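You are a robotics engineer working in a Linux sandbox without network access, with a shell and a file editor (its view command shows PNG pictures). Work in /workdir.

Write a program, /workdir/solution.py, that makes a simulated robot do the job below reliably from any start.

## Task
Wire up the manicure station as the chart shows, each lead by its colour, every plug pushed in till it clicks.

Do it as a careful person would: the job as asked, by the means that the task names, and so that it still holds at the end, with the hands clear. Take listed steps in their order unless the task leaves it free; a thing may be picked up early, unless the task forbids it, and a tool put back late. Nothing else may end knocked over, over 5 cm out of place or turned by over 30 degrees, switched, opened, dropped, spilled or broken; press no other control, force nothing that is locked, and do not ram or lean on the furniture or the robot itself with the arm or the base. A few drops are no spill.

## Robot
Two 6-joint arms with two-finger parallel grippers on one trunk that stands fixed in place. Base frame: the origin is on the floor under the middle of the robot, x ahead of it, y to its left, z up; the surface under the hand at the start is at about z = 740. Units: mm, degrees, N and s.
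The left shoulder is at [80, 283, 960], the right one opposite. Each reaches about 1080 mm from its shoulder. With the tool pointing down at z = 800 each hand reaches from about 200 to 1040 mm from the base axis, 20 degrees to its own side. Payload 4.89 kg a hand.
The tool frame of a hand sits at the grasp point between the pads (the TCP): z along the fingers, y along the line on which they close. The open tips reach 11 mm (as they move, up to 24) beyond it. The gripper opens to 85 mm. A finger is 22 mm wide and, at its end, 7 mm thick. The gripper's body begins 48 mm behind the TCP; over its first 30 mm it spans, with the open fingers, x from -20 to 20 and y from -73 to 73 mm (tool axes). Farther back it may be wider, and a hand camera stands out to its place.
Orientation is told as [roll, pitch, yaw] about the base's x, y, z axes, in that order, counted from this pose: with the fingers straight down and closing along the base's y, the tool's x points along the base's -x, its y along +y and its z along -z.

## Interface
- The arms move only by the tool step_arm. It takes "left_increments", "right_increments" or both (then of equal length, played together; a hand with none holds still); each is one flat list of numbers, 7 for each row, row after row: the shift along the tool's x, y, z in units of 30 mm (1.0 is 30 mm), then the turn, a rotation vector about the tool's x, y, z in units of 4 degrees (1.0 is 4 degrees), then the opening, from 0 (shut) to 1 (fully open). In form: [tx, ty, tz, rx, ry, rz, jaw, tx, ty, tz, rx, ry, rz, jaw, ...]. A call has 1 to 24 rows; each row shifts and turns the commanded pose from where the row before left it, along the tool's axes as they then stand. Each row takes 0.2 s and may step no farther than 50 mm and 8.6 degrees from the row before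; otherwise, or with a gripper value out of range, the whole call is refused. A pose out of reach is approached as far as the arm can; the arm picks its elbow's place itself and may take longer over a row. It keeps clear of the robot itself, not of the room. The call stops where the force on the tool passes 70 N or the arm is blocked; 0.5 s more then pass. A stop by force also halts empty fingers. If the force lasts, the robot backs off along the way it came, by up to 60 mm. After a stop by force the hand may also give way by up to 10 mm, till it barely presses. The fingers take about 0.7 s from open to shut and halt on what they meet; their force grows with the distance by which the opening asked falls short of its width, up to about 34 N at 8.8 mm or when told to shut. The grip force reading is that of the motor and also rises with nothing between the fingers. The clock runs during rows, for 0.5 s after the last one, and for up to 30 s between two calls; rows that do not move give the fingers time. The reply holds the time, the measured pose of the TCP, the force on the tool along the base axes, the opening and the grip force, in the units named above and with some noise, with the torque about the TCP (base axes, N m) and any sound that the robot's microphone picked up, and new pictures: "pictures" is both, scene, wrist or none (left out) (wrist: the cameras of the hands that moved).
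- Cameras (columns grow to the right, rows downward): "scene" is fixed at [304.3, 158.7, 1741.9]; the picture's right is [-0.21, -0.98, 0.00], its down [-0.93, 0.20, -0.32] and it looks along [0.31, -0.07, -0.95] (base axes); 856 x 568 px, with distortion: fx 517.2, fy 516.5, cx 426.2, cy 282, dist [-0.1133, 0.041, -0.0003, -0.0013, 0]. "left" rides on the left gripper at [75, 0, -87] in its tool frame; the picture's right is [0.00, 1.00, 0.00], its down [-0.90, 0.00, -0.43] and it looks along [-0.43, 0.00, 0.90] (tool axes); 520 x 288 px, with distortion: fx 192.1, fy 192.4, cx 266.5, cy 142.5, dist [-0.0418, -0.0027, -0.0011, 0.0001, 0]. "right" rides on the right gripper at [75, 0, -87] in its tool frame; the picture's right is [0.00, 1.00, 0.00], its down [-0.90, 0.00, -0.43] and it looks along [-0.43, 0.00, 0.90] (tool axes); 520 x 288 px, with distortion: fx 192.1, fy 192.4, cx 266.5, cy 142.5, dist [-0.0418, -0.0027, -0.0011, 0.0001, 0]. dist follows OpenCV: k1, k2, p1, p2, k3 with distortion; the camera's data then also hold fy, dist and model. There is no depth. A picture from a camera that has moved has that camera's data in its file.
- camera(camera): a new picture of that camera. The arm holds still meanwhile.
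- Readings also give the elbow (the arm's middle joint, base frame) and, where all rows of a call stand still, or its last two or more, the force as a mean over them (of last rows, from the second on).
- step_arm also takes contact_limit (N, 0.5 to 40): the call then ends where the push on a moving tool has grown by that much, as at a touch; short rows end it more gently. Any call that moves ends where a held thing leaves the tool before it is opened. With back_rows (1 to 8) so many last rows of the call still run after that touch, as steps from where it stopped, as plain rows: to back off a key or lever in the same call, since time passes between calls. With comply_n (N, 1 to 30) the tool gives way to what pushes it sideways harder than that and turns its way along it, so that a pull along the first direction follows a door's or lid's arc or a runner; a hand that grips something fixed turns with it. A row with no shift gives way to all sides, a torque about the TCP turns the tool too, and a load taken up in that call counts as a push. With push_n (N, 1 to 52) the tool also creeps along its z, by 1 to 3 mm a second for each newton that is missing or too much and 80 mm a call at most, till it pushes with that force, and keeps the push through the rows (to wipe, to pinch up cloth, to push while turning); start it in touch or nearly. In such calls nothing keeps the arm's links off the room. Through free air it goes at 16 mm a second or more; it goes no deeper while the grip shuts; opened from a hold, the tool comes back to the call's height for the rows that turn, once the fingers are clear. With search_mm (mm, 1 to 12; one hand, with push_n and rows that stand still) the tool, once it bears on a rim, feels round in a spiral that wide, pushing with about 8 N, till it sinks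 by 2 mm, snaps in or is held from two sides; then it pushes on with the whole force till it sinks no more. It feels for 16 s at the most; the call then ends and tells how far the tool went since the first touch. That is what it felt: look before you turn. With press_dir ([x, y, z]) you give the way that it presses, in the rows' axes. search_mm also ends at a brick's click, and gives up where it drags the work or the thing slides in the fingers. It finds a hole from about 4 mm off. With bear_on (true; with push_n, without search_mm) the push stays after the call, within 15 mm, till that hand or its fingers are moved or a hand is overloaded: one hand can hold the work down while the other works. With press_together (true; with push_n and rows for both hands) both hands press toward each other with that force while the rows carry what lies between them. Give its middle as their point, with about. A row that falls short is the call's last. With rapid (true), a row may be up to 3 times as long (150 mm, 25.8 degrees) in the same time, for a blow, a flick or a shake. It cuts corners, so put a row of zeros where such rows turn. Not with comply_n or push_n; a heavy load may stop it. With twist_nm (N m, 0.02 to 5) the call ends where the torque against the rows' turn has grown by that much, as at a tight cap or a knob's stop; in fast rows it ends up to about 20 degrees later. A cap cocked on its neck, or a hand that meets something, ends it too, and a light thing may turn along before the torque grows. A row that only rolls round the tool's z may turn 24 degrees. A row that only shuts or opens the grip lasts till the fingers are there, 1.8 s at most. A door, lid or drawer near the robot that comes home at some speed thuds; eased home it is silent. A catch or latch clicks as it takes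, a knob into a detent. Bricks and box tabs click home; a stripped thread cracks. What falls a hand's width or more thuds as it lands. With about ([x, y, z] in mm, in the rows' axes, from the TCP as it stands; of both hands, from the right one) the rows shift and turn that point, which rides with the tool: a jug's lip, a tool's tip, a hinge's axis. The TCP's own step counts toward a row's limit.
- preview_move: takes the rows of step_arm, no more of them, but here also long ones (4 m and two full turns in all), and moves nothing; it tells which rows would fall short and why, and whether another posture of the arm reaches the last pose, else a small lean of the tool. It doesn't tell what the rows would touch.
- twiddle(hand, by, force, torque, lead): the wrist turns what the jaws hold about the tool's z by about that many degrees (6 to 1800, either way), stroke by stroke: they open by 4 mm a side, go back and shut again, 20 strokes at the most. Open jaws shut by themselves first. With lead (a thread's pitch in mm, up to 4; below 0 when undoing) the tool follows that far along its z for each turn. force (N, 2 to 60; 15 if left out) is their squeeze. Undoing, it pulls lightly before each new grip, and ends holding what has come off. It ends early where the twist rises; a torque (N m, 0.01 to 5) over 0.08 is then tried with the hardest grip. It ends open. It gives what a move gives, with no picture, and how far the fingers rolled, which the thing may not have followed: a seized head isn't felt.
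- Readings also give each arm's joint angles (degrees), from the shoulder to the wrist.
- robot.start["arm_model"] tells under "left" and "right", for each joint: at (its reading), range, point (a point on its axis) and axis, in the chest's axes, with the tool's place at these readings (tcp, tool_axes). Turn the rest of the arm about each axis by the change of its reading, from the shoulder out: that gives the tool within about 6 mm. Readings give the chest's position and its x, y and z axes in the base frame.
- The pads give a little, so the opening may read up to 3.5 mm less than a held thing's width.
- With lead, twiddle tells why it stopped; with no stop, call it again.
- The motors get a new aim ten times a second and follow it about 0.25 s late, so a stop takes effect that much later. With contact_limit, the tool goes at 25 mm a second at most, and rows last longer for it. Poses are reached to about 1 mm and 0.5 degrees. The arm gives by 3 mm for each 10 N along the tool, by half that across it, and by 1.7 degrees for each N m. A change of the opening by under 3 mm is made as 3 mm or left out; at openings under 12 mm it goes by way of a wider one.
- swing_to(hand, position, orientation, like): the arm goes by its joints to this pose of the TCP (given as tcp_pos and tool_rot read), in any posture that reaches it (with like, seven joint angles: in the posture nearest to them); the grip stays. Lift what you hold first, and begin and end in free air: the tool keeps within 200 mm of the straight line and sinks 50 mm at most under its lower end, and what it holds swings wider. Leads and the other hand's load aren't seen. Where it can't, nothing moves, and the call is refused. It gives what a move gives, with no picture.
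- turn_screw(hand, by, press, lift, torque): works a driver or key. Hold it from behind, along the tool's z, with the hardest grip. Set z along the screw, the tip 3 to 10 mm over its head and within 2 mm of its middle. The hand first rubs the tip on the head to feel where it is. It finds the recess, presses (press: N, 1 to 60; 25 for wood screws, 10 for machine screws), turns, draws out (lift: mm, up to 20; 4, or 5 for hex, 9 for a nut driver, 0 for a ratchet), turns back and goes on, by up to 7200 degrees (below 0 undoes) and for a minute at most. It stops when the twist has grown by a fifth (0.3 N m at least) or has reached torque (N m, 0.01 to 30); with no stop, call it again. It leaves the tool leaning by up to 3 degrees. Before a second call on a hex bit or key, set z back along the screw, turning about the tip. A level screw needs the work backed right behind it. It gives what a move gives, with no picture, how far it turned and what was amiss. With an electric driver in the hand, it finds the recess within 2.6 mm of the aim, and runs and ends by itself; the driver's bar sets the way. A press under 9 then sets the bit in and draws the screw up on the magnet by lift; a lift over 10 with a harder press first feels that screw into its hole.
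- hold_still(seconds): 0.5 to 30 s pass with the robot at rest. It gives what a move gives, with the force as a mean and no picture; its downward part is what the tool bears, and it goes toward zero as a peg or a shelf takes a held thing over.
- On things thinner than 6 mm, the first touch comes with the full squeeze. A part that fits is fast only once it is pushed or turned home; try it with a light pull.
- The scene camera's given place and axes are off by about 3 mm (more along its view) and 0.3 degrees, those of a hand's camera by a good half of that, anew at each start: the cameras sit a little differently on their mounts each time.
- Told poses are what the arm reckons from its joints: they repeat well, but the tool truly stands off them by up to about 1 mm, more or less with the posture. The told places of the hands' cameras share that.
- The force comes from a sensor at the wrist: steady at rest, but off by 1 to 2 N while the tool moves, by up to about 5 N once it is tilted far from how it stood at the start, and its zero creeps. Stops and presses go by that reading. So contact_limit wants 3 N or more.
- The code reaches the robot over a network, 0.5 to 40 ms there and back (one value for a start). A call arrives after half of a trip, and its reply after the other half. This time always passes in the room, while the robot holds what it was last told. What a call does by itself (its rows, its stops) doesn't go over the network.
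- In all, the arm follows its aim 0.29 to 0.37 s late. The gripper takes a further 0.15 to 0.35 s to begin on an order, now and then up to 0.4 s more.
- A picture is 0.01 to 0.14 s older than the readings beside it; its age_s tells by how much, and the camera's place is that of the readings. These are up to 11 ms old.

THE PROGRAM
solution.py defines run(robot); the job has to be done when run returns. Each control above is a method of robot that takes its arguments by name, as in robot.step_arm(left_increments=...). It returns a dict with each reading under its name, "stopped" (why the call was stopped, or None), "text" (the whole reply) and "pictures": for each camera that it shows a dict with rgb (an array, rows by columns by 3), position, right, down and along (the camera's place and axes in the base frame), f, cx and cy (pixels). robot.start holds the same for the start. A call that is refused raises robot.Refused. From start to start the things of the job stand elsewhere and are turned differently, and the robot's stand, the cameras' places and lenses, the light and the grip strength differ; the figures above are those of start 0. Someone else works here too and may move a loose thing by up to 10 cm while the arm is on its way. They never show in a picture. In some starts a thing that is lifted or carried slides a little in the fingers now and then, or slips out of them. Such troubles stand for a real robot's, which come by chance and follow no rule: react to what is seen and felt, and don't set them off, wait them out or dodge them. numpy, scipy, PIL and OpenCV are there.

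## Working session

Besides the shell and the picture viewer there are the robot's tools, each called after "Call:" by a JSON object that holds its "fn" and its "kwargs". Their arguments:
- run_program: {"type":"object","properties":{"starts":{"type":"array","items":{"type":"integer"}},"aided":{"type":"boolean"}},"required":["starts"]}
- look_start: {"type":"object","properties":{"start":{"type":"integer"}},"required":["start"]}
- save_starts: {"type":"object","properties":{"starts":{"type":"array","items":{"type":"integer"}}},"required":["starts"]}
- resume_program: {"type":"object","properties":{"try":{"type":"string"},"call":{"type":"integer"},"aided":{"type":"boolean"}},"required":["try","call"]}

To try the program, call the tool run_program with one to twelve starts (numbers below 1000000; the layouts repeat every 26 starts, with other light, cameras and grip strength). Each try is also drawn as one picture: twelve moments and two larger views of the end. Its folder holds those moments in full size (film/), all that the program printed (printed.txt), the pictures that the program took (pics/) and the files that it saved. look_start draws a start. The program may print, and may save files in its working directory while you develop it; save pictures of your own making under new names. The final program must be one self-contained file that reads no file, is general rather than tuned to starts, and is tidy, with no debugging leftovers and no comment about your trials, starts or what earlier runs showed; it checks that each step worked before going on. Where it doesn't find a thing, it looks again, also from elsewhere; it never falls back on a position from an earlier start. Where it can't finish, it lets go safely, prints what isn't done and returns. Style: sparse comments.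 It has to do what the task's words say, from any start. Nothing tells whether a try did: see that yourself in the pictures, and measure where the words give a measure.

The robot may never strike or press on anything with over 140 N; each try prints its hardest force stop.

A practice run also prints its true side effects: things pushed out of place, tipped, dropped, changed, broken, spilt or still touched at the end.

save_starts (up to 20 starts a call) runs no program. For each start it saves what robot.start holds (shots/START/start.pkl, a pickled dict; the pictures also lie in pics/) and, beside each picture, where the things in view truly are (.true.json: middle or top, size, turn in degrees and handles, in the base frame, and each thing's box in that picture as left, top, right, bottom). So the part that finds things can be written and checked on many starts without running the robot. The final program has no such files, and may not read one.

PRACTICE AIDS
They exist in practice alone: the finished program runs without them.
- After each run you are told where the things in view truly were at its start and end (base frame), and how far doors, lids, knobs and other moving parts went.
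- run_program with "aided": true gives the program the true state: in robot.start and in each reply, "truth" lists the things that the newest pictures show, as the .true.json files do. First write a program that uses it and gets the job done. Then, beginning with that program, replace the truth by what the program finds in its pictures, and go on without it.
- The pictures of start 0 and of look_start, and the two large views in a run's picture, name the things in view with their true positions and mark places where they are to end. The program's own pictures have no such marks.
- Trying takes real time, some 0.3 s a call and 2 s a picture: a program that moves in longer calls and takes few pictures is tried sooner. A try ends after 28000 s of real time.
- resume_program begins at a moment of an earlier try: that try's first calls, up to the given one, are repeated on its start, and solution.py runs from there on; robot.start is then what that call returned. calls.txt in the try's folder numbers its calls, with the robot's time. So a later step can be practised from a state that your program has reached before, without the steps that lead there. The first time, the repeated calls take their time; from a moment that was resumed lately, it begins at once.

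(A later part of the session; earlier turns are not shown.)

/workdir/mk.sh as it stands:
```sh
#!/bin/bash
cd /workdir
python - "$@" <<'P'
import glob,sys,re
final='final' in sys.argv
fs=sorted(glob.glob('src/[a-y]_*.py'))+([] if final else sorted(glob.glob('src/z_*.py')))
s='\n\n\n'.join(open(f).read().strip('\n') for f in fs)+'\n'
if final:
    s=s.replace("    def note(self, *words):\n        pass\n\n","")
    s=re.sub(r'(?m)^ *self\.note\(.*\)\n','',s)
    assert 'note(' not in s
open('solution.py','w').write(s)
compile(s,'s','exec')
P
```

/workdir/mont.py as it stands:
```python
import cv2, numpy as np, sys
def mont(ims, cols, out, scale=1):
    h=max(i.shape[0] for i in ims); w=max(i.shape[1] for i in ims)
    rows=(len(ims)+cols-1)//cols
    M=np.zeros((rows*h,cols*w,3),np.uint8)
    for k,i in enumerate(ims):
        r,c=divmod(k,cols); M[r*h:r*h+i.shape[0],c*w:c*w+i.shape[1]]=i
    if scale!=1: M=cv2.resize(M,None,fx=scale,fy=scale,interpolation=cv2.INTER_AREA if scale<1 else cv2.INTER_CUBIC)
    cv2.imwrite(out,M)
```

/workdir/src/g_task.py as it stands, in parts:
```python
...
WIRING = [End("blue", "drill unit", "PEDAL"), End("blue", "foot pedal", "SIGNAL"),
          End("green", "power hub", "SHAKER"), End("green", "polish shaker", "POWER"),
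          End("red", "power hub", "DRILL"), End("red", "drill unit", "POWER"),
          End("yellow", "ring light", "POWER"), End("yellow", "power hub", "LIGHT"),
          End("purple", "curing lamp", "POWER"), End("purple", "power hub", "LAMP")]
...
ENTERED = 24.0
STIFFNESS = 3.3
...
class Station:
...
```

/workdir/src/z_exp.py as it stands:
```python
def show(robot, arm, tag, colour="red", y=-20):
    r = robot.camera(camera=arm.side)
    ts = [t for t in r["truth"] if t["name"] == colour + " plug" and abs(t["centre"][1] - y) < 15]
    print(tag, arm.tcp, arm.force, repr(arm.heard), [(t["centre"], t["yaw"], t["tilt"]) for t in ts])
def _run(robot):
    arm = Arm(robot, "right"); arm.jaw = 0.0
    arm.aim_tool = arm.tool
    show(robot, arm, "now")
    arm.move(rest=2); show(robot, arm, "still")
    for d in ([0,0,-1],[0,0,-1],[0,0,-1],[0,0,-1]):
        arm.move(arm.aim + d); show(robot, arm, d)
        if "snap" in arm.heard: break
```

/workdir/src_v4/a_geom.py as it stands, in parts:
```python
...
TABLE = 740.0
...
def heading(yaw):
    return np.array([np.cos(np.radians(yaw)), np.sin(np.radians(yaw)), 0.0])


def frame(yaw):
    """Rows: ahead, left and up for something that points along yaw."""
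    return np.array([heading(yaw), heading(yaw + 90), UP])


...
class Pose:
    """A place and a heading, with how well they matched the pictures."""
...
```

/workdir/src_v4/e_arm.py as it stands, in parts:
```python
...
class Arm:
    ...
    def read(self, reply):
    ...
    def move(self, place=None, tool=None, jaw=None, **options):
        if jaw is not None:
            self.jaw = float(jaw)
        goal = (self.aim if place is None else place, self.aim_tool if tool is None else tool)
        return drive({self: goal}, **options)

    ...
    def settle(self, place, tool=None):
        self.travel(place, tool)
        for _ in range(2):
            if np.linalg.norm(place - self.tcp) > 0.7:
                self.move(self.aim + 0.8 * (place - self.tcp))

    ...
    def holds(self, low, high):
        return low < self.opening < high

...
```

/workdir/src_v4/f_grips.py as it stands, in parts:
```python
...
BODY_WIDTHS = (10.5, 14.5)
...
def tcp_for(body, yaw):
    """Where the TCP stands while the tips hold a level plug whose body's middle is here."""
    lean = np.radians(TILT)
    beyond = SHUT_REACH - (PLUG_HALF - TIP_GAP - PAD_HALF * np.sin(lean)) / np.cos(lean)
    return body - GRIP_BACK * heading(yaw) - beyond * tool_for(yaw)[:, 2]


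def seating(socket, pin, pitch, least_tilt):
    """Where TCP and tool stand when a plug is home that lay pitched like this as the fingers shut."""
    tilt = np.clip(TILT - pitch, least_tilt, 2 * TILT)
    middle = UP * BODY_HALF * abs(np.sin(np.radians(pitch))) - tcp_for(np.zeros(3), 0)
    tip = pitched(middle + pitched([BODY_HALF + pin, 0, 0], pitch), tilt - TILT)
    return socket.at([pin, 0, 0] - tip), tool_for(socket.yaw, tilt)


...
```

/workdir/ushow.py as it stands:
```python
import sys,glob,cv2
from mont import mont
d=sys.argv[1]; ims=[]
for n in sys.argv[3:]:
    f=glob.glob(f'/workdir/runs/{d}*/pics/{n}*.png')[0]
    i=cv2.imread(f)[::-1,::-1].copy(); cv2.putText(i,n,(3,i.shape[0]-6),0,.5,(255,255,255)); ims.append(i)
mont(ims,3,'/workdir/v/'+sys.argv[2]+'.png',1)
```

Call:
{"fn": "resume_program", "kwargs": {"try": "034_start174", "call": 308, "aided": true}}

```text
start 174: the program ran to its end; ended at 483 s after 5 calls; force stops 0; side effects: ms red lead a is still touched; picture: runs/037_start174/film.png
truly, at the start (base frame, mm): purple lead middle [686.0, 199.0, 743.0]; purple plug middle [804.0, 195.0, 746.0], turned -112.0 degrees; purple plug middle [775.0, 121.0, 746.0], turned -112.0 degrees; yellow lead middle [641.0, 376.0, 743.0]; yellow plug middle [758.0, 369.0, 746.0], turned -113.0 degrees; yellow plug middle [727.0, 295.0, 746.0], turned -113.0 degrees; green lead middle [597.0, -179.0, 743.0]; green plug middle [694.0, -115.0, 746.0], turned -77.0 degrees; green plug middle [716.0, -192.0, 746.0], turned -77.0 degrees; red lead middle [623.0, -40.0, 743.0]; red plug middle [713.0, 37.0, 746.0], turned -70.0 degrees; red plug middle [741.0, -38.0, 746.0], turned -70.0 degrees; blue lead middle [582.0, -230.0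, 745.0]; blue plug middle [705.0, -265.0, 747.0], turned -123.0 degrees; blue plug middle [660.0, -330.0, 746.0], turned -122.0 degrees; drill unit middle [893.0, -251.0, 770.0], turned -96.0 degrees
truly, at the end (base frame, mm): purple lead middle [638.0, 435.0, 743.0]; purple plug middle [758.0, 462.0, 746.0], turned -95.0 degrees; purple plug middle [739.0, 382.0, 746.0], turned -94.0 degrees; yellow lead middle [656.0, 254.0, 775.0]; yellow plug middle [738.0, 332.0, 746.0], turned 38.0 degrees; yellow plug middle [759.0, 263.0, 751.0], turned 4.0 degrees; green lead middle [727.0, -45.0, 753.0]; green plug middle [835.0, 21.0, 770.0], turned -89.0 degrees; green plug middle [835.0, -107.0, 770.0], turned -90.0 degrees; red lead middle [734.0, -129.0, 756.0]; red plug middle [836.0, -19.0, 772.0], turned -89.0 degrees; red plug middle [836.0, -229.0, 770.0], turned -91.0 degrees; blue lead middle [726.0, -326.0, 754.0]; blue plug middle [846.0, -285.0, 770.0], turned -90.0 degrees; blue plug middle [847.0, -372.0, 770.0], turned -90.0 degrees; power hub middle [906.0, 41.0, 769.0], turned -90.0 degrees
now [823.8 -19.2 792.4] [-38.1  -1.8   2.2] '' [([833.0, -20.0, 772.0], -89.0, 84)]
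still [823.8 -19.1 792.4] [-38.9  -2.    2.7] '' [([833.0, -20.0, 772.0], -89.0, 84)]
[0, 0, -1] [826.5 -18.6 791.8] [-29.4  -0.4   0.5] 'snap' [([836.0, -19.0, 772.0], -89.0, 85)]
setbacks 0 draws 0 calls 5 sim 482.9 real 7
```

```bash
cd /workdir
sed -i 's/for d in (.*):/for d in ([0,1,0],[0,-2,0],[0,1,0],[0,0,1],[0,0,1],[0,0,-2],[0,0,-1],[0,0,-1],[0,0,-1]):/' src/z_exp.py; ./mk.sh
```

```text
(no output)
```

Call:
{"fn": "resume_program", "kwargs": {"try": "034_start174", "call": 308, "aided": true}}

```text
start 174: the program ran to its end; ended at 490 s after 21 calls; force stops 0; side effects: ms red lead a is still touched; picture: runs/038_start174/film.png
truly, at the start (base frame, mm): purple lead middle [686.0, 199.0, 743.0]; purple plug middle [804.0, 195.0, 746.0], turned -112.0 degrees; purple plug middle [775.0, 121.0, 746.0], turned -112.0 degrees; yellow lead middle [641.0, 376.0, 743.0]; yellow plug middle [758.0, 369.0, 746.0], turned -113.0 degrees; yellow plug middle [727.0, 295.0, 746.0], turned -113.0 degrees; green lead middle [597.0, -179.0, 743.0]; green plug middle [694.0, -115.0, 746.0], turned -77.0 degrees; green plug middle [716.0, -192.0, 746.0], turned -77.0 degrees; red lead middle [623.0, -40.0, 743.0]; red plug middle [713.0, 37.0, 746.0], turned -70.0 degrees; red plug middle [741.0, -38.0, 746.0], turned -70.0 degrees; blue lead middle [582.0, -230.0, 745.0]; blue plug middle [705.0, -265.0, 747.0], turned -123.0 degrees; blue plug middle [660.0, -330.0, 746.0], turned -122.0 degrees; drill unit middle [893.0, -251.0, 770.0], turned -96.0 degrees
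truly, at the end (base frame, mm): purple lead middle [638.0, 435.0, 743.0]; purple plug middle [758.0, 462.0, 746.0], turned -95.0 degrees; purple plug middle [739.0, 382.0, 746.0], turned -94.0 degrees; yellow lead middle [656.0, 254.0, 775.0]; yellow plug middle [738.0, 332.0, 746.0], turned 38.0 degrees; yellow plug middle [759.0, 263.0, 751.0], turned 4.0 degrees; green lead middle [727.0, -45.0, 753.0]; green plug middle [835.0, 21.0, 770.0], turned -89.0 degrees; green plug middle [835.0, -107.0, 770.0], turned -90.0 degrees; red lead middle [734.0, -129.0, 756.0]; red plug middle [836.0, -19.0, 772.0], turned -89.0 degrees; red plug middle [836.0, -229.0, 770.0], turned -91.0 degrees; blue lead middle [726.0, -326.0, 754.0]; blue plug middle [846.0, -285.0, 770.0], turned -90.0 degrees; blue plug middle [847.0, -372.0, 770.0], turned -90.0 degrees; power hub middle [906.0, 41.0, 769.0], turned -90.0 degrees
now [823.8 -19.2 792.4] [-38.1  -1.8   2.2] '' [([833.0, -20.0, 772.0], -89.0, 84)]
still [823.8 -19.1 792.4] [-38.7  -1.9   2.3] '' [([833.0, -20.0, 772.0], -89.0, 84)]
[0, 1, 0] [825.6 -18.6 791.9] [-32.5  -3.1  -0.1] '' [([835.0, -19.0, 772.0], -89.0, 84)]
[0, -2, 0] [825.7 -18.8 791.8] [-30.6   2.3   0.2] '' [([835.0, -19.0, 772.0], -89.0, 85)]
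[0, 1, 0] [825.7 -18.8 791.9] [-32.    0.5   0.6] '' [([835.0, -19.0, 772.0], -89.0, 85)]
[0, 0, 1] [825.7 -18.8 791.9] [-31.5   0.3  -1.4] '' [([835.0, -19.0, 772.0], -89.0, 85)]
[0, 0, 1] [825.7 -18.8 791.9] [-30.9   0.7  -2.8] '' [([835.0, -19.0, 772.0], -89.0, 85)]
[0, 0, -2] [825.7 -18.8 791.8] [-32.    0.1   0.6] '' [([835.0, -19.0, 772.0], -89.0, 85)]
[0, 0, -1] [825.8 -18.8 791.8] [-32.7   0.    2. ] '' [([835.0, -19.0, 772.0], -89.0, 85)]
[0, 0, -1] [825.8 -18.8 791.7] [-33.   -0.6   3.7] '' [([835.0, -19.0, 772.0], -89.0, 85)]
[0, 0, -1] [826.5 -18.9 791.4] [-32.8  -0.6   4.9] 'snap' [([836.0, -19.0, 772.0], -89.0, 85)]
setbacks 0 draws 0 calls 21 sim 489.9 real 23
```

```bash
cd /workdir; sed -i 's/for d in (.*):/for d in ([0,0,4],[0,0,-8],[0,0,4],[0,3,0],[0,-6,0],[0,3,0],[0,0,7],[0,0,-14],[0,0,7]):/; s/arm.jaw = 0.0/arm.jaw = 7\/85/; s/arm.move(arm.aim + d)/arm.move(arm.aim + d, step=2)/' src/z_exp.py; ./mk.sh
```

```text
(no output)
```

Call:
{"fn": "resume_program", "kwargs": {"try": "034_start174", "call": 326, "aided": true}}

```text
start 174: the program ran to its end; ended at 518 s after 21 calls; force stops 0; side effects: ms red lead a is still touched; picture: runs/039_start174/film.png
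truly, at the start (base frame, mm): purple lead middle [686.0, 199.0, 743.0]; purple plug middle [804.0, 195.0, 746.0], turned -112.0 degrees; purple plug middle [775.0, 121.0, 746.0], turned -112.0 degrees; yellow lead middle [641.0, 376.0, 743.0]; yellow plug middle [758.0, 369.0, 746.0], turned -113.0 degrees; yellow plug middle [727.0, 295.0, 746.0], turned -113.0 degrees; green lead middle [597.0, -179.0, 743.0]; green plug middle [694.0, -115.0, 746.0], turned -77.0 degrees; green plug middle [716.0, -192.0, 746.0], turned -77.0 degrees; red lead middle [623.0, -40.0, 743.0]; red plug middle [713.0, 37.0, 746.0], turned -70.0 degrees; red plug middle [741.0, -38.0, 746.0], turned -70.0 degrees; blue lead middle [582.0, -230.0, 745.0]; blue plug middle [705.0, -265.0, 747.0], turned -123.0 degrees; blue plug middle [660.0, -330.0, 746.0], turned -122.0 degrees; drill unit middle [893.0, -251.0, 770.0], turned -96.0 degrees
truly, at the end (base frame, mm): purple lead middle [638.0, 435.0, 743.0]; purple plug middle [758.0, 462.0, 746.0], turned -95.0 degrees; purple plug middle [739.0, 382.0, 746.0], turned -94.0 degrees; yellow lead middle [656.0, 254.0, 775.0]; yellow plug middle [738.0, 332.0, 746.0], turned 38.0 degrees; yellow plug middle [759.0, 263.0, 751.0], turned 4.0 degrees; green lead middle [727.0, -45.0, 753.0]; green plug middle [835.0, 20.0, 770.0], turned -89.0 degrees; green plug middle [835.0, -107.0, 770.0], turned -90.0 degrees; red lead middle [734.0, -129.0, 753.0]; red plug middle [834.0, -19.0, 768.0], turned -91.0 degrees; red plug middle [836.0, -229.0, 770.0], turned -91.0 degrees; blue lead middle [726.0, -326.0, 754.0]; blue plug middle [846.0, -285.0, 770.0], turned -90.0 degrees; blue plug middle [847.0, -372.0, 770.0], turned -90.0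 degrees; power hub middle [906.0, 40.0, 769.0], turned -90.0 degrees
now [805.6 -18.  781.8] [-54.3  -3.4   1.3] '' [([834.0, -19.0, 767.0], -91.0, 98)]
still [805.7 -18.  781.8] [-53.9  -3.6   1.5] '' [([834.0, -19.0, 767.0], -91.0, 98)]
[0, 0, 4] [805.7 -18.1 781.9] [-51.5  -2.6  -5.2] '' [([834.0, -19.0, 767.0], -91.0, 98)]
[0, 0, -8] [805.6 -18.1 781.7] [-56.   -4.3   8.2] '' [([834.0, -19.0, 767.0], -91.0, 98)]
[0, 0, 4] [805.7 -18.1 781.8] [-53.8  -3.4   1.3] '' [([834.0, -19.0, 767.0], -91.0, 98)]
[0, 3, 0] [805.7 -17.8 781.8] [-56.6 -10.3   2.6] '' [([834.0, -19.0, 767.0], -91.0, 98)]
[0, -6, 0] [805.5 -18.5 781.7] [-51.2   2.2   1.2] '' [([834.0, -19.0, 767.0], -90.0, 98)]
[0, 3, 0] [805.5 -18.2 781.7] [-54.3  -4.8   1.8] '' [([834.0, -19.0, 767.0], -91.0, 98)]
[0, 0, 7] [806.  -18.3 785.5] [-49.   -1.8  -4.3] '' [([834.0, -19.0, 771.0], -91.0, 96)]
[0, 0, -14] [806.2 -18.4 782.3] [-57.6  -5.3  14.8] '' [([834.0, -19.0, 768.0], -91.0, 97)]
[0, 0, 7] [806.3 -18.4 782.5] [-54.1  -3.4   2.9] '' [([834.0, -19.0, 768.0], -91.0, 97)]
setbacks 0 draws 0 calls 21 sim 518.5 real 68
```

```bash
cd /workdir; cat > jams.py <<'EOF'
import glob,re,sys
tot=0; jam=0
for f in sorted(glob.glob('runs/0[1-9]*/log.txt')):
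    n=int(f[5:8])
    if n<int(sys.argv[1]): continue
    L=open(f).read().split('\n')
    i=0
    while i<len(L):
        if '] held' in L[i]:
            job=next((l for l in L[i::-1] if '] job' in l),'')
            down=next((l for l in L[i::-1] if '] down' in l),'')
            j=i+1; P=[]
            while j<len(L) and ('] push ' in L[j] or 'heard' in L[j] or 'stopped' in L[j]): P.append(L[j]); j+=1
            if P:
                tot+=1
                big=[p for p in P if '] push ' in p and abs(float(re.findall(r'\[\s*(-?[\d.]+)',p)[2]))>30]
                if not any('snap' in p for p in P) or (len(sys.argv)>2 and big):
                    jam+=1
                    print(f[5:-8],job.split('>')[-1],L[i].split(']')[1],down.split(']',1)[1][:40])
                    for p in P[-7:]: print('    ',p.split(']',1)[1])
        i+=1
print(tot,jam)
EOF
python3 jams.py 15 | cut -c1-130 | tail -120
```

```text
032_start10  yellow ring light POWER  held 6.9 0.97  down 30 [-0.5  0.2 -0.4] [ 0.9 -1.9 -0.
      push [-9.7 -0.3  0.4] [-13.9   1.5   4.1] 
      push [-9.5 -0.3  0.7] [-25.2   1.7   5.6] 
      push [-9.5 -0.3  1. ] [-33.3   2.1   5.8] 
      push [-8.7 -0.2  0.5] [-37.    1.5   4.2] 
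      push [-3.8  0.2  1.4] [-31.8   0.2   2.6] 
      push [-2.6  0.1  1.6] [-35.7   0.9   4.6] 
      push [-1.9  0.2  1.8] [-39.8   2.7   4.3] 
140 1
```

```bash
cd /workdir; python3 jams.py 15 1 | cut -c1-130 | tail -70; cat > pushstat.py <<'EOF'
import glob,re,sys,numpy as np
R=[]
for f in sorted(glob.glob('runs/0[1-9]*/log.txt')):
    if int(f[5:8])<int(sys.argv[1]): continue
    L=open(f).read().split('\n'); job=''; prev=None
    for i,l in enumerate(L):
        if '] job' in l: job=l.split('>')[-1]; prev=None
        if '] push ' in l:
            v=[float(x) for x in re.findall(r'-?\d+\.\d*',l.split('push')[1])]
            if len(v)!=6: continue
            if 'snap' in l: R.append((job.split()[0]=='blue',*v))
R=np.array(R)
for b in (0,1):
    A=R[R[:,0]==b][:,1:]
    print(b,len(A)); print(np.percentile(A,(2,10,50,90,98),axis=0).round(1))
EOF
python3 pushstat.py 21
```

```text
032_start10  yellow ring light POWER  held 6.9 0.97  down 30 [-0.5  0.2 -0.4] [ 0.9 -1.9 -0.
      push [-9.7 -0.3  0.4] [-13.9   1.5   4.1] 
      push [-9.5 -0.3  0.7] [-25.2   1.7   5.6] 
      push [-9.5 -0.3  1. ] [-33.3   2.1   5.8] 
      push [-8.7 -0.2  0.5] [-37.    1.5   4.2] 
      push [-3.8  0.2  1.4] [-31.8   0.2   2.6] 
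      push [-2.6  0.1  1.6] [-35.7   0.9   4.6] 
      push [-1.9  0.2  1.8] [-39.8   2.7   4.3] 
140 1
0 232
[[ -3.5  -0.9  -0.7 -20.4  -2.2  -0.3]
 [ -2.8  -0.3  -0.1 -17.4  -1.5   0.5]
 [ -1.7   0.2   0.3 -14.    0.4   1.8]
 [ -0.4   0.7   0.6  -9.3   2.    3. ]
 [  0.7   1.1   1.   -8.    2.7   3.7]]
1 57
[[ -3.2  -1.4  -1.  -23.2  -2.4   0.1]
 [ -2.5  -0.2  -0.3 -20.4  -1.    0.4]
 [ -1.6   0.3   0.3 -14.4   0.1   1.3]
 [ -0.8   0.9   0.7  -9.3   0.7   2.4]
 [ -0.    1.3   0.9  -8.1   1.5   2.8]]
```

```bash
cd /workdir; ls src; cat > pushprof.py <<'EOF'
import glob,re,sys,numpy as np
R=[]
for f in sorted(glob.glob('runs/0[1-9]*/log.txt')):
    if int(f[5:8])<int(sys.argv[1]): continue
    L=open(f).read().split('\n'); job=''
    for i,l in enumerate(L):
        if '] job' in l: job=l.split('>')[-1]
        if '] push ' in l and job:
            v=[float(x) for x in re.findall(r'-?\d+\.\d*',l.split('push')[1])]
            if len(v)!=6: continue
            if 'snap' not in l: R.append((job.split()[0]=='blue',*v))
R=np.array(R)
for b in (0,1):
    A=R[R[:,0]==b][:,1:]
    for lo in range(-32 if b else -12,1,2 if b else 1):
        B=A[(A[:,0]>=lo)&(A[:,0]<lo+(2 if b else 1))]
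        if len(B): print(b,lo,len(B),np.percentile(-B[:,3],(10,50,90,100)).round(1),'z',np.percentile(B[:,5],(0,50,100)).round(1))
EOF
python3 pushprof.py 21
```

```text
a_geom.py
b_devices.py
c_faces.py
d_plugs.py
e_arm.py
f_grips.py
g_task.py
z_debug.py
z_exp.py
0 -10 6 [ 9.  12.6 29.2 33.3] z [1.4 4.2 5.8]
0 -9 89 [ 6.7  8.3 10.1 37. ] z [-1.3  1.7  5.3]
0 -8 125 [ 4.8  6.6  8.3 19.7] z [-3.   1.5  4.2]
0 -7 42 [ 3.6  7.4 19.7 29.5] z [-1.1  1.6  5.1]
0 -6 59 [16.4 18.5 21.1 31.4] z [-0.2  3.6  5.5]
0 -5 56 [11.6 15.4 20.3 34.9] z [-0.1  3.2  5.8]
0 -4 56 [ 9.8 13.6 21.  31.8] z [-0.7  2.5  4.7]
0 -3 45 [ 8.7 13.2 36.7 55.4] z [-0.9  1.9  4.6]
0 -2 10 [ 9.8 16.4 34.3 39.8] z [-0.2  2.2  7.7]
0 -1 5 [-0.1  7.9 26.6 36.1] z [-0.8 -0.5  1.7]
0 0 2 [0.4 0.5 0.6 0.6] z [-0.4  0.1  0.6]
1 -30 10 [ 9.4 12.2 26.1 27.3] z [1.5 2.2 4.2]
1 -28 27 [-0.2  0.3  6.4 31.9] z [-3.6  0.1  2.8]
1 -26 39 [-0.2  0.3  0.7 27.7] z [-2.9  0.   2.5]
1 -24 7 [19.1 20.4 22.3 22.4] z [2.1 2.4 2.6]
1 -22 1 [10.1 10.1 10.1 10.1] z [-2.3 -2.3 -2.3]
1 -20 28 [ 4.   6.3 15.5 18. ] z [-4.3  1.   2.7]
1 -18 41 [ 2.4  3.9 15.9 17.6] z [-2.3  0.7  2.6]
1 -16 1 [19.7 19.7 19.7 19.7] z [3.5 3.5 3.5]
1 -14 27 [13.  14.3 17.3 19.6] z [1.6 2.6 3.8]
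1 -12 38 [10.1 13.4 22.8 25.2] z [0.8 2.2 4.5]
1 -10 26 [ 7.8 10.7 18.6 19.7] z [-0.7  1.9  4. ]
1 -8 34 [10.3 12.6 16.1 24.9] z [-0.5  1.8  2.9]
1 -6 29 [11.9 16.  20.5 24.5] z [-0.3  1.5  3.5]
1 -4 37 [ 9.1 12.4 19.1 21.1] z [-1.6  1.4  2.7]
1 -2 15 [ 2.4  8.8 13.  20.5] z [-1.2  1.5  1.9]
1 0 10 [ 0.2  8.2  8.8 10.8] z [-0.4  1.4  1.9]
```

```bash
cd /workdir; cat > src/z_exp.py <<'EOF'
def truth_of(robot, arm, colour, y):
    r = robot.camera(camera=arm.side)
    ts = [t for t in r["truth"] if t["name"] == colour + " plug" and abs(t["centre"][1] - y) < 15]
    return [(t["centre"], t["yaw"], t["tilt"]) for t in ts]
def xpush(self, arm, end, home, most):
    axis = heading(self.socket(end).yaw); F = frame(self.socket(end).yaw)
    arm.move(rest=2)
    zero, arm.heard = arm.force, ""
    step = axis * 9; trace = []
    for _ in range(24):
        stopped = arm.move(arm.aim + step, step=2.5)
        load = arm.force - zero
        push, short = -load @ axis, (home - arm.tcp) @ axis
        trace.append((round(short, 1), round(push)))
        if "snap" in arm.heard or stopped or push > (most if short < ENTERED else 6) or short < -7:
            break
        step = axis * np.clip((home - arm.aim) @ axis, 2.5, 9 if push < 10 else 4) + 0.15 * (load + push * axis)
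    rocks = 0
    if "snap" not in arm.heard and short < 6.5:
        trace.append(("JAM", F @ (arm.tcp - home), F @ (arm.aim - home), truth_of(self.robot, arm, end.colour, home[1])))
        middle = arm.aim
        for aside, up in ((0, -4), (0, 4), (3, 0), (-3, 0), (0, -7), (0, 7), (0, 0)):
            arm.move(middle + np.array([0, aside, up]) @ F, step=2); rocks += 1
            if "snap" in arm.heard: break
        push = (zero - arm.force) @ axis
    arm.move(arm.aim - axis * max(push - 2, 0) / STIFFNESS)
    return "snap" in arm.heard, rocks, trace
def _run(robot):
    st = Station(robot); arm = st.right; arm.jaw = 0.0
    end = WIRING[4]; pin = 10
    body = arm.tcp - tcp_for(np.zeros(3), 0.5)
    st.devices["power hub"] = Pose(np.array([850.3, 40.3, TABLE]), 0.0)
    socket = st.socket(end); axis = heading(0)
    print(arm.tcp, body, truth_of(robot, arm, "red", -20))
    home, tool = seating(socket, pin, 0, 0)
    for dy, dz in ((0, 0), (0, -2), (0, 2), (0, -3), (0, 3), (2, -1), (-2, -1), (2, 1), (-2, 1), (0, -2.5), (0, 2.5), (1.5, -2), (-1.5, 2), (0, -4), (0, 4), (0, 0)):
        h = home + [0, dy, dz]
        arm.settle(h - axis * (pin + 5), tool)
        t0 = truth_of(robot, arm, "red", -20)
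        print((dy, dz), t0, *xpush(st, arm, end, h, 38), flush=True)
        arm.move(arm.aim - axis * 28, step=3)
        if not arm.holds(*BODY_WIDTHS): print("lost"); break
EOF
./mk.sh
```

```text
(no output)
```

Call:
{"fn": "resume_program", "kwargs": {"try": "034_start174", "call": 302, "aided": true}}

```text
start 174: the program ran to its end; ended at 881 s after 360 calls; force stops 0; side effects: ms hub is still touched; ms red lead a is still touched; picture: runs/040_start174/film.png
truly, at the start (base frame, mm): purple lead middle [686.0, 199.0, 743.0]; purple plug middle [804.0, 195.0, 746.0], turned -112.0 degrees; purple plug middle [775.0, 121.0, 746.0], turned -112.0 degrees; yellow lead middle [641.0, 376.0, 743.0]; yellow plug middle [758.0, 369.0, 746.0], turned -113.0 degrees; yellow plug middle [727.0, 295.0, 746.0], turned -113.0 degrees; green lead middle [597.0, -179.0, 743.0]; green plug middle [694.0, -115.0, 746.0], turned -77.0 degrees; green plug middle [716.0, -192.0, 746.0], turned -77.0 degrees; red lead middle [623.0, -40.0, 743.0]; red plug middle [713.0, 37.0, 746.0], turned -70.0 degrees; red plug middle [741.0, -38.0, 746.0], turned -70.0 degrees; blue lead middle [582.0, -230.0, 745.0]; blue plug middle [705.0, -265.0, 747.0], turned -123.0 degrees; blue plug middle [660.0, -330.0, 746.0], turned -122.0 degrees; drill unit middle [893.0, -251.0, 770.0], turned -96.0 degrees
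truly, at the end (base frame, mm): purple lead middle [638.0, 435.0, 743.0]; purple plug middle [758.0, 462.0, 746.0], turned -95.0 degrees; purple plug middle [739.0, 382.0, 746.0], turned -94.0 degrees; yellow lead middle [656.0, 254.0, 775.0]; yellow plug middle [738.0, 332.0, 746.0], turned 38.0 degrees; yellow plug middle [759.0, 263.0, 751.0], turned 4.0 degrees; green lead middle [716.0, -45.0, 753.0]; green plug middle [813.0, 22.0, 771.0], turned -92.0 degrees; green plug middle [835.0, -107.0, 769.0], turned -90.0 degrees; red lead middle [723.0, -132.0, 755.0]; red plug middle [812.0, -18.0, 772.0], turned -90.0 degrees; red plug middle [836.0, -228.0, 770.0], turned -91.0 degrees; blue lead middle [726.0, -326.0, 754.0]; blue plug middle [846.0, -285.0, 770.0], turned -90.0 degrees; blue plug middle [847.0, -372.0, 770.0], turned -90.0 degrees; power hub middle [884.0, 39.0, 770.0], turned -92.0 degrees
 86)])]
(0, -2.5) [([814.0, -20.0, 771.0], -90.0, 88)] False 7 [(np.float64(6.6), 2), (np.float64(1.0), 2), (np.float64(-1.6), 3), (np.float64(-3.9), 3), (np.float64(-5.6), 6), (np.float64(-6.0), 15), (np.float64(-6.1), 20), (np.float64(-6.8), 26), (np.float64(-7.3), 32), ('JAM', array([7.3, 7.4, 0.5]), array([17.5,  2.4,  0.7]), [([836.0, -13.0, 771.0], -90.0, 87)])]
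(0, 2.5) [([814.0, -20.0, 775.0], -90.0, 89)] False 7 [(np.float64(7.0), 5), (np.float64(1.2), 5), (np.float64(-1.3), 5), (np.float64(-3.7), 5), (np.float64(-6.0), 6), (np.float64(-6.2), 11), (np.float64(-6.6), 20), (np.float64(-6.8), 26), (np.float64(-7.3), 31), ('JAM', array([ 7.3, -3.2,  5. ]), array([17.5, -5.3,  3.6]), [([836.0, -23.0, 780.0], -90.0, 87)])]
(1.5, -2) [([814.0, -18.0, 771.0], -90.0, 87)] False 7 [(np.float64(7.1), 3), (np.float64(0.3), 3), (np.float64(-2.7), 4), (np.float64(-5.4), 4), (np.float64(-5.6), 11), (np.float64(-5.9), 17), (np.float64(-6.1), 22), (np.float64(-6.8), 27), (np.float64(-7.8), 34), ('JAM', array([7.8, 2. , 2.7]), array([17.5, -3.8,  1.7]), [([836.0, -17.0, 773.0], -89.0, 86)])]
(-1.5, 2) [([815.0, -21.0, 775.0], -90.0, 88)] False 7 [(np.float64(5.7), 4), (np.float64(-0.1), 4), (np.float64(-2.4), 4), (np.float64(-4.7), 4), (np.float64(-6.1), 8), (np.float64(-6.2), 14), (np.float64(-6.4), 22), (np.float64(-7.1), 27), ('JAM', array([7.1, 0.9, 2.6]), array([15. , -3.2,  3. ]), [([836.0, -21.0, 778.0], -89.0, 87)])]
(0, -4) [([814.0, -20.0, 771.0], -90.0, 87)] False 7 [(np.float64(7.1), 1), (np.float64(1.6), 2), (np.float64(-0.4), 3), (np.float64(-3.0), 1), (np.float64(-5.8), 2), (np.float64(-6.7), 7), (np.float64(-6.8), 14), (np.float64(-7.3), 21), ('JAM', array([7.3, 8.6, 2.2]), array([15. ,  4.5, -3.3]), [([836.0, -12.0, 771.0], -90.0, 87)])]
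(0, 4) [([814.0, -20.0, 777.0], -90.0, 87)] False 7 [(np.float64(7.3), 5), (np.float64(0.8), 5), (np.float64(-1.2), 6), (np.float64(-3.6), 5), (np.float64(-6.0), 5), (np.float64(-6.2), 13), (np.float64(-6.6), 18), (np.float64(-7.3), 23), ('JAM', array([ 7.3, -3.9,  2.8]), array([15. , -4.7,  2.1]), [([836.0, -24.0, 780.0], -90.0, 86)])]
(0, 0) [([814.0, -20.0, 772.0], -90.0, 86)] False 7 [(np.float64(6.3), 0), (np.float64(0.4), 0), (np.float64(-2.5), 2), (np.float64(-4.4), 1), (np.float64(-6.0), 6), (np.float64(-6.1), 10), (np.float64(-6.5), 16), (np.float64(-7.2), 20), ('JAM', array([7.2, 3.7, 0.9]), array([15. ,  0.5,  0.8]), [([836.0, -17.0, 774.0], -90.0, 85)])]
setbacks 0 draws 0 calls 360 sim 881.3 real 1510
```

```bash
cd /workdir; head -3 runs/040_start174/printed.txt | sed 's/np.float64//g' | cut -c1-400
```

```text
[813.3 -19.3 790.6] [822.9 -19.2 769.9] [([823.0, -20.0, 770.0], -90.0, 85)]
(0, 0) [([822.0, -20.0, 770.0], -90.0, 85)] True 0 [((7.9), 8), ((4.9), 18), ((4.6), 20), ((3.6), 29), ((0.9), 25)]
(0, -2) [([821.0, -21.0, 770.0], -91.0, 90)] False 7 [((6.7), -1), ((0.7), -3), ((-0.2), 4), ((-0.3), 13), ((-1.2), 15), ((-1.6), 23), ((-2.5), 28), ((-3.9), 31), ((-6.3), 30), ((-8.1), 32), ('JAM', array([ 8.1,  6.6, -2. ]), array([20. ,  5.2, -1.3]), [([837.0, -14.0, 769.0], -90.0, 92)])]
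```

```bash
cd /workdir; cat > src/z_exp.py <<'EOF'
def show(robot, arm, tag, colour="red", y=-20):
    r = robot.camera(camera=arm.side)
    ts = [t for t in r["truth"] if t["name"] == colour + " plug" and abs(t["centre"][1] - y) < 15]
    print(tag, arm.tcp, arm.force, arm.opening, repr(arm.heard), [(t["centre"], t["yaw"], t["tilt"]) for t in ts])
def _run(robot):
    arm = Arm(robot, "right"); arm.jaw = 7 / 85
    arm.aim_tool = arm.tool
    for d in ([-13,0,0],[0,0,3],[0,0,3],[5,0,0],[5,0,0],[-10,0,0],[0,0,-3],[5,0,0],[5,0,0]):
        arm.move(arm.aim + d, step=2); show(robot, arm, d)
        if "snap" in arm.heard: break
EOF
./mk.sh
```

```text
(no output)
```

Call:
{"fn": "resume_program", "kwargs": {"try": "034_start174", "call": 326, "aided": true}}

```text
start 174: the program ran to its end; ended at 511 s after 8 calls; force stops 0; side effects: ms red lead a is still touched; picture: runs/041_start174/film.png
truly, at the start (base frame, mm): purple lead middle [686.0, 199.0, 743.0]; purple plug middle [804.0, 195.0, 746.0], turned -112.0 degrees; purple plug middle [775.0, 121.0, 746.0], turned -112.0 degrees; yellow lead middle [641.0, 376.0, 743.0]; yellow plug middle [758.0, 369.0, 746.0], turned -113.0 degrees; yellow plug middle [727.0, 295.0, 746.0], turned -113.0 degrees; green lead middle [597.0, -179.0, 743.0]; green plug middle [694.0, -115.0, 746.0], turned -77.0 degrees; green plug middle [716.0, -192.0, 746.0], turned -77.0 degrees; red lead middle [623.0, -40.0, 743.0]; red plug middle [713.0, 37.0, 746.0], turned -70.0 degrees; red plug middle [741.0, -38.0, 746.0], turned -70.0 degrees; blue lead middle [582.0, -230.0, 745.0]; blue plug middle [705.0, -265.0, 747.0], turned -123.0 degrees; blue plug middle [660.0, -330.0, 746.0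], turned -122.0 degrees; drill unit middle [893.0, -251.0, 770.0], turned -96.0 degrees
truly, at the end (base frame, mm): purple lead middle [638.0, 435.0, 743.0]; purple plug middle [758.0, 462.0, 746.0], turned -95.0 degrees; purple plug middle [739.0, 382.0, 746.0], turned -94.0 degrees; yellow lead middle [656.0, 254.0, 775.0]; yellow plug middle [738.0, 332.0, 746.0], turned 38.0 degrees; yellow plug middle [759.0, 263.0, 751.0], turned 4.0 degrees; green lead middle [727.0, -45.0, 753.0]; green plug middle [835.0, 20.0, 770.0], turned -89.0 degrees; green plug middle [835.0, -107.0, 770.0], turned -90.0 degrees; red lead middle [735.0, -129.0, 755.0]; red plug middle [837.0, -20.0, 771.0], turned -90.0 degrees; red plug middle [836.0, -229.0, 770.0], turned -91.0 degrees; blue lead middle [726.0, -326.0, 754.0]; blue plug middle [846.0, -285.0, 770.0], turned -90.0 degrees; blue plug middle [847.0, -372.0, 770.0], turned -90.0 degrees; power hub middle [906.0, 40.0, 769.0], turned -90.0 degrees
[-13, 0, 0] [805.  -18.9 781.6] [-18.6   0.9  -3.4] 7.5 '' [([834.0, -19.0, 767.0], -90.0, 97)]
[0, 0, 3] [805.  -18.9 784.5] [-17.    0.2  -4.1] 8.2 '' [([834.0, -20.0, 769.0], -90.0, 92)]
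[0, 0, 3] [805.  -19.4 787.4] [-15.2   0.8  -3.6] 7.5 '' [([835.0, -20.0, 771.0], -89.0, 88)]
[5, 0, 0] [806.8 -18.7 787.1] [-23.2  -0.3  -4.5] 7.5 'snap' [([837.0, -20.0, 771.0], -90.0, 88)]
setbacks 0 draws 0 calls 8 sim 510.6 real 13
```

```bash
cd /workdir; sed -n 36,95p runs/034_start175/calls.txt | awk '{printf "%s:%s ", $1, $2}'; python3 ushow.py 034_start175 a 080_left 082_ 085_ 087_ 090_left 093_ 095_ 098_ 100_left 103_ 105_ 107_
```

```text
36:59.3 37:61.3 38:62.5 39:65.0 40:67.0 41:68.0 42:69.3 43:70.4 44:73.5 45:75.2 46:76.1 47:77.0 48:77.8 49:79.7 50:81.2 51:83.2 52:86.8 53:91.3 54:92.9 55:94.8 56:97.1 57:99.1 58:101.0 59:101.8 60:103.1 61:104.2 62:105.7 63:108.9 64:110.9 65:112.0 66:113.7 67:114.8 68:117.1 69:118.2 70:122.0 71:124.7 72:126.7 73:127.8 74:129.5 75:130.6 76:132.9 77:133.9 78:137.7 79:140.4 80:142.4 81:143.5 82:144.7 83:145.8 84:147.1 85:148.2 86:150.0 87:151.7 88:152.6 89:153.4 90:155.3 91:156.8 92:158.8 93:161.5 94:164.7 95:166.4 
```

View /workdir/v/a.png

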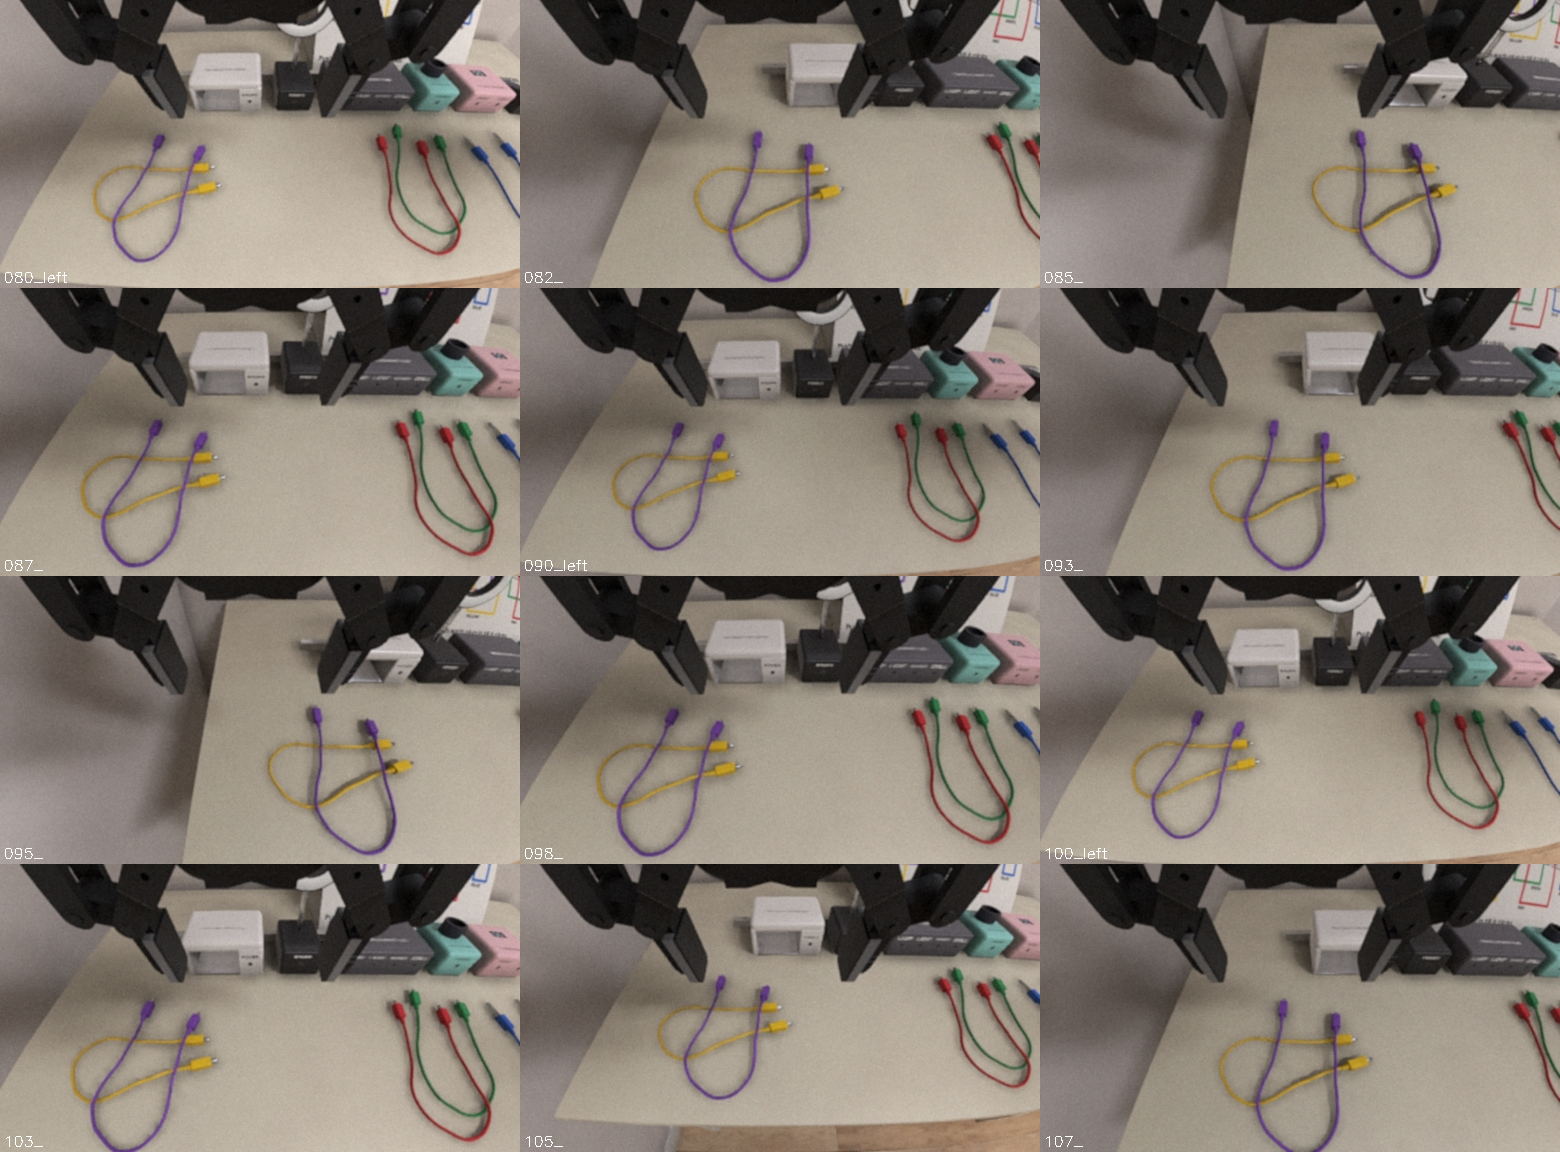

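```bash
cd /workdir; cat > src/z_exp.py <<'EOF'
def _run(robot):
    print(robot.start["text"][:1500])
    robot.camera(camera="scene")
EOF
./mk.sh
```

```text
(no output)
```

Call:
{"fn": "resume_program", "kwargs": {"try": "034_start175", "call": 77, "aided": true}}

```text
start 175: the program ran to its end; ended at 134 s after 1 calls; force stops 0; side effects: none; picture: runs/042_start175/film.png
truly, at the start (base frame, mm): purple lead middle [732.0, 101.0, 743.0]; purple plug middle [850.0, 96.0, 746.0], turned -112.0 degrees; purple plug middle [820.0, 22.0, 746.0], turned -112.0 degrees; yellow lead middle [596.0, 171.0, 741.0]; yellow plug middle [709.0, 204.0, 746.0], turned -93.0 degrees; yellow plug middle [705.0, 124.0, 747.0], turned -93.0 degrees; green lead middle [719.0, -112.0, 743.0]; green plug middle [838.0, -105.0, 746.0], turned -108.0 degrees; green plug middle [812.0, -182.0, 746.0], turned -102.0 degrees; red lead middle [695.0, -82.0, 744.0]; red plug middle [810.0, -62.0, 746.0], turned -97.0 degrees; red plug middle [800.0, -138.0, 746.0], turned -102.0 degrees; blue lead middle [679.0, -305.0, 743.0]; blue plug middle [796.0, -252.0, 746.0], turned -84.0 degrees; blue plug middle [804.0, -332.0, 746.0], turned -84.0 degrees; drill unit middle [947.0, -340.0, 770.0], turned -87.0 degrees
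truly, at the end (base frame, mm): purple lead middle [693.0, 335.0, 747.0]; purple plug middle [816.0, 359.0, 747.0], turned -94.0 degrees; purple plug middle [789.0, 276.0, 750.0], turned -100.0 degrees; yellow lead middle [723.0, 371.0, 744.0]; yellow plug middle [723.0, 255.0, 746.0], turned 16.0 degrees; yellow plug middle [759.0, 270.0, 746.0], turned 4.0 degrees; green lead middle [719.0, -112.0, 743.0]; green plug middle [838.0, -105.0, 746.0], turned -108.0 degrees; green plug middle [812.0, -182.0, 746.0], turned -102.0 degrees; red lead middle [695.0, -82.0, 744.0]; red plug middle [810.0, -62.0, 746.0], turned -97.0 degrees; red plug middle [800.0, -138.0, 746.0], turned -102.0 degrees; blue lead middle [679.0, -305.0, 743.0]; blue plug middle [796.0, -252.0, 746.0], turned -84.0 degrees; blue plug middle [804.0, -332.0, 746.0], turned -84.0 degrees; mini curing lamp middle [955.0, 235.0, 778.0], turned -90.0 degrees
time: 133.9
left_tcp_pos: [710.0, 187.6, 930.0]
left_tool_rot: [0.1, -10.0, -0.1]
left_wrist_force: [0.0, 0.0, 0.4]
left_mean force: [-0.02, -0.05, 0.17]
left_wrist_torque: [0.0, 0.01, -0.01]
left_grip_width: 85.3
left_gripper_force: 0.1
left_joint angles: [9.1, 27.2, 0.0, 91.3, 128.4, 91.6, 8.8]
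left_elbow: [250.0, 382.8, 1337.9]
right_tcp_pos: [539.1, -469.9, 999.1]
right_tool_rot: [-0.1, -10.2, -0.1]
right_wrist_force: [0.4, 0.8, -0.4]
right_mean force: [0.63, 0.7, -0.25]
right_wrist_torque: [-0.11, 0.04, 0.0]
right_grip_width: 85.3
right_gripper_force: 0.1
right_joint angles: [-24.2, -5.1, 0.0, 119.5, 123.8, 85.9, -23.8]
right_elbow: [29.0, -398.0, 1383.2]
left joints allow a turn about the tool's z of: [180.0, -160.0]
chest position: [0.0, 0.0, 960.1]
chest axes: [[1.0, 0.0, 0.0], [0.0, 1.0, 0.0], [0.0, 0.0, 1.0]]
stops so far: 1
setbacks 0 draws 0 calls 1 sim 0.0 real 144
```

Call:
{"fn": "resume_program", "kwargs": {"try": "034_start175", "call": 78, "aided": true}}

```text
start 175: the program ran to its end; ended at 138 s after 1 calls; force stops 0; side effects: none; picture: runs/043_start175/film.png
truly, at the start (base frame, mm): purple lead middle [732.0, 101.0, 743.0]; purple plug middle [850.0, 96.0, 746.0], turned -112.0 degrees; purple plug middle [820.0, 22.0, 746.0], turned -112.0 degrees; yellow lead middle [596.0, 171.0, 741.0]; yellow plug middle [709.0, 204.0, 746.0], turned -93.0 degrees; yellow plug middle [705.0, 124.0, 747.0], turned -93.0 degrees; green lead middle [719.0, -112.0, 743.0]; green plug middle [838.0, -105.0, 746.0], turned -108.0 degrees; green plug middle [812.0, -182.0, 746.0], turned -102.0 degrees; red lead middle [695.0, -82.0, 744.0]; red plug middle [810.0, -62.0, 746.0], turned -97.0 degrees; red plug middle [800.0, -138.0, 746.0], turned -102.0 degrees; blue lead middle [679.0, -305.0, 743.0]; blue plug middle [796.0, -252.0, 746.0], turned -84.0 degrees; blue plug middle [804.0, -332.0, 746.0], turned -84.0 degrees; drill unit middle [947.0, -340.0, 770.0], turned -87.0 degrees
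truly, at the end (base frame, mm): purple lead middle [693.0, 335.0, 747.0]; purple plug middle [816.0, 359.0, 747.0], turned -94.0 degrees; purple plug middle [789.0, 276.0, 750.0], turned -100.0 degrees; yellow lead middle [723.0, 371.0, 744.0]; yellow plug middle [723.0, 255.0, 746.0], turned 16.0 degrees; yellow plug middle [759.0, 270.0, 746.0], turned 4.0 degrees; green lead middle [719.0, -112.0, 743.0]; green plug middle [838.0, -105.0, 746.0], turned -108.0 degrees; green plug middle [812.0, -182.0, 746.0], turned -102.0 degrees; red lead middle [695.0, -82.0, 744.0]; red plug middle [810.0, -62.0, 746.0], turned -97.0 degrees; red plug middle [800.0, -138.0, 746.0], turned -102.0 degrees; blue lead middle [679.0, -305.0, 743.0]; blue plug middle [796.0, -252.0, 746.0], turned -84.0 degrees; blue plug middle [804.0, -332.0, 746.0], turned -84.0 degrees
time: 137.7
left_tcp_pos: [653.7, 563.5, 930.2]
left_tool_rot: [-0.3, -10.0, -0.4]
left_wrist_force: [-0.4, -0.3, -0.2]
left_wrist_torque: [0.04, -0.06, -0.02]
left_grip_width: 85.3
left_gripper_force: 0.1
left_joint angles: [-28.3, 17.2, 0.0, 105.6, 131.5, 84.9, -28.3]
left_elbow: [174.0, 474.1, 1366.1]
right_tcp_pos: [539.1, -469.8, 999.3]
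right_tool_rot: [-0.1, -10.2, -0.1]
right_wrist_force: [0.6, 0.5, -0.1]
right_wrist_torque: [-0.07, 0.07, 0.0]
right_grip_width: 85.3
right_gripper_force: 0.1
right_joint angles: [-24.2, -5.1, 0.0, 119.5, 123.8, 85.9, -23.8]
right_elbow: [29.2, -398.1, 1382.9]
left joints allow a turn about the tool's z of: [140.0, -200.0]
right joints allow a turn about the tool's z of: [190.0, -150.0]
the left forearm leant on something, up to 60 N
chest position: [0.0, 0.1, 960.1]
chest axes: [[1.0, 0.0001, 0.0], [-0.0001, 1.0, -0.0001], [0.0, 0.0001, 1.0]]
stops so far: 2
stopped in row 10 (left hand): the arm was blocked (forearm on something outside); the commanded pose is now the measured one
setbacks 0 draws 0 calls 1 sim 0.0 real 3
```

```bash
cd /workdir; ls runs/043_start175 runs/043_start175/film; cat mont.py; python3 - <<'EOF'
import cv2,glob
from mont import mont
ims=[]
for s in range(26):
    f=glob.glob(f'shots/{s}/pics/*scene.png')[0]
    i=cv2.imread(f); cv2.putText(i,str(s),(10,50),0,1.6,(0,0,255),3); ims.append(cv2.resize(i,None,fx=.42,fy=.42,interpolation=cv2.INTER_AREA))
mont(ims,5,'v/a.png',1)
EOF
```

```text
runs/043_start175:
calls.txt
film
film.png
log.txt
pics
printed.txt
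solution.py
t001.pkl

runs/043_start175/film:
00_133s.png
01_133s.png
02_133s.png
03_138s.png
04_138s.png
05_138s.png
06_138s.png
07_138s.png
08_138s.png
09_138s.png
10_138s.png
11_138s.png
import cv2, numpy as np, sys
def mont(ims, cols, out, scale=1):
    h=max(i.shape[0] for i in ims); w=max(i.shape[1] for i in ims)
    rows=(len(ims)+cols-1)//cols
    M=np.zeros((rows*h,cols*w,3),np.uint8)
    for k,i in enumerate(ims):
        r,c=divmod(k,cols); M[r*h:r*h+i.shape[0],c*w:c*w+i.shape[1]]=i
    if scale!=1: M=cv2.resize(M,None,fx=scale,fy=scale,interpolation=cv2.INTER_AREA if scale<1 else cv2.INTER_CUBIC)
    cv2.imwrite(out,M)
```

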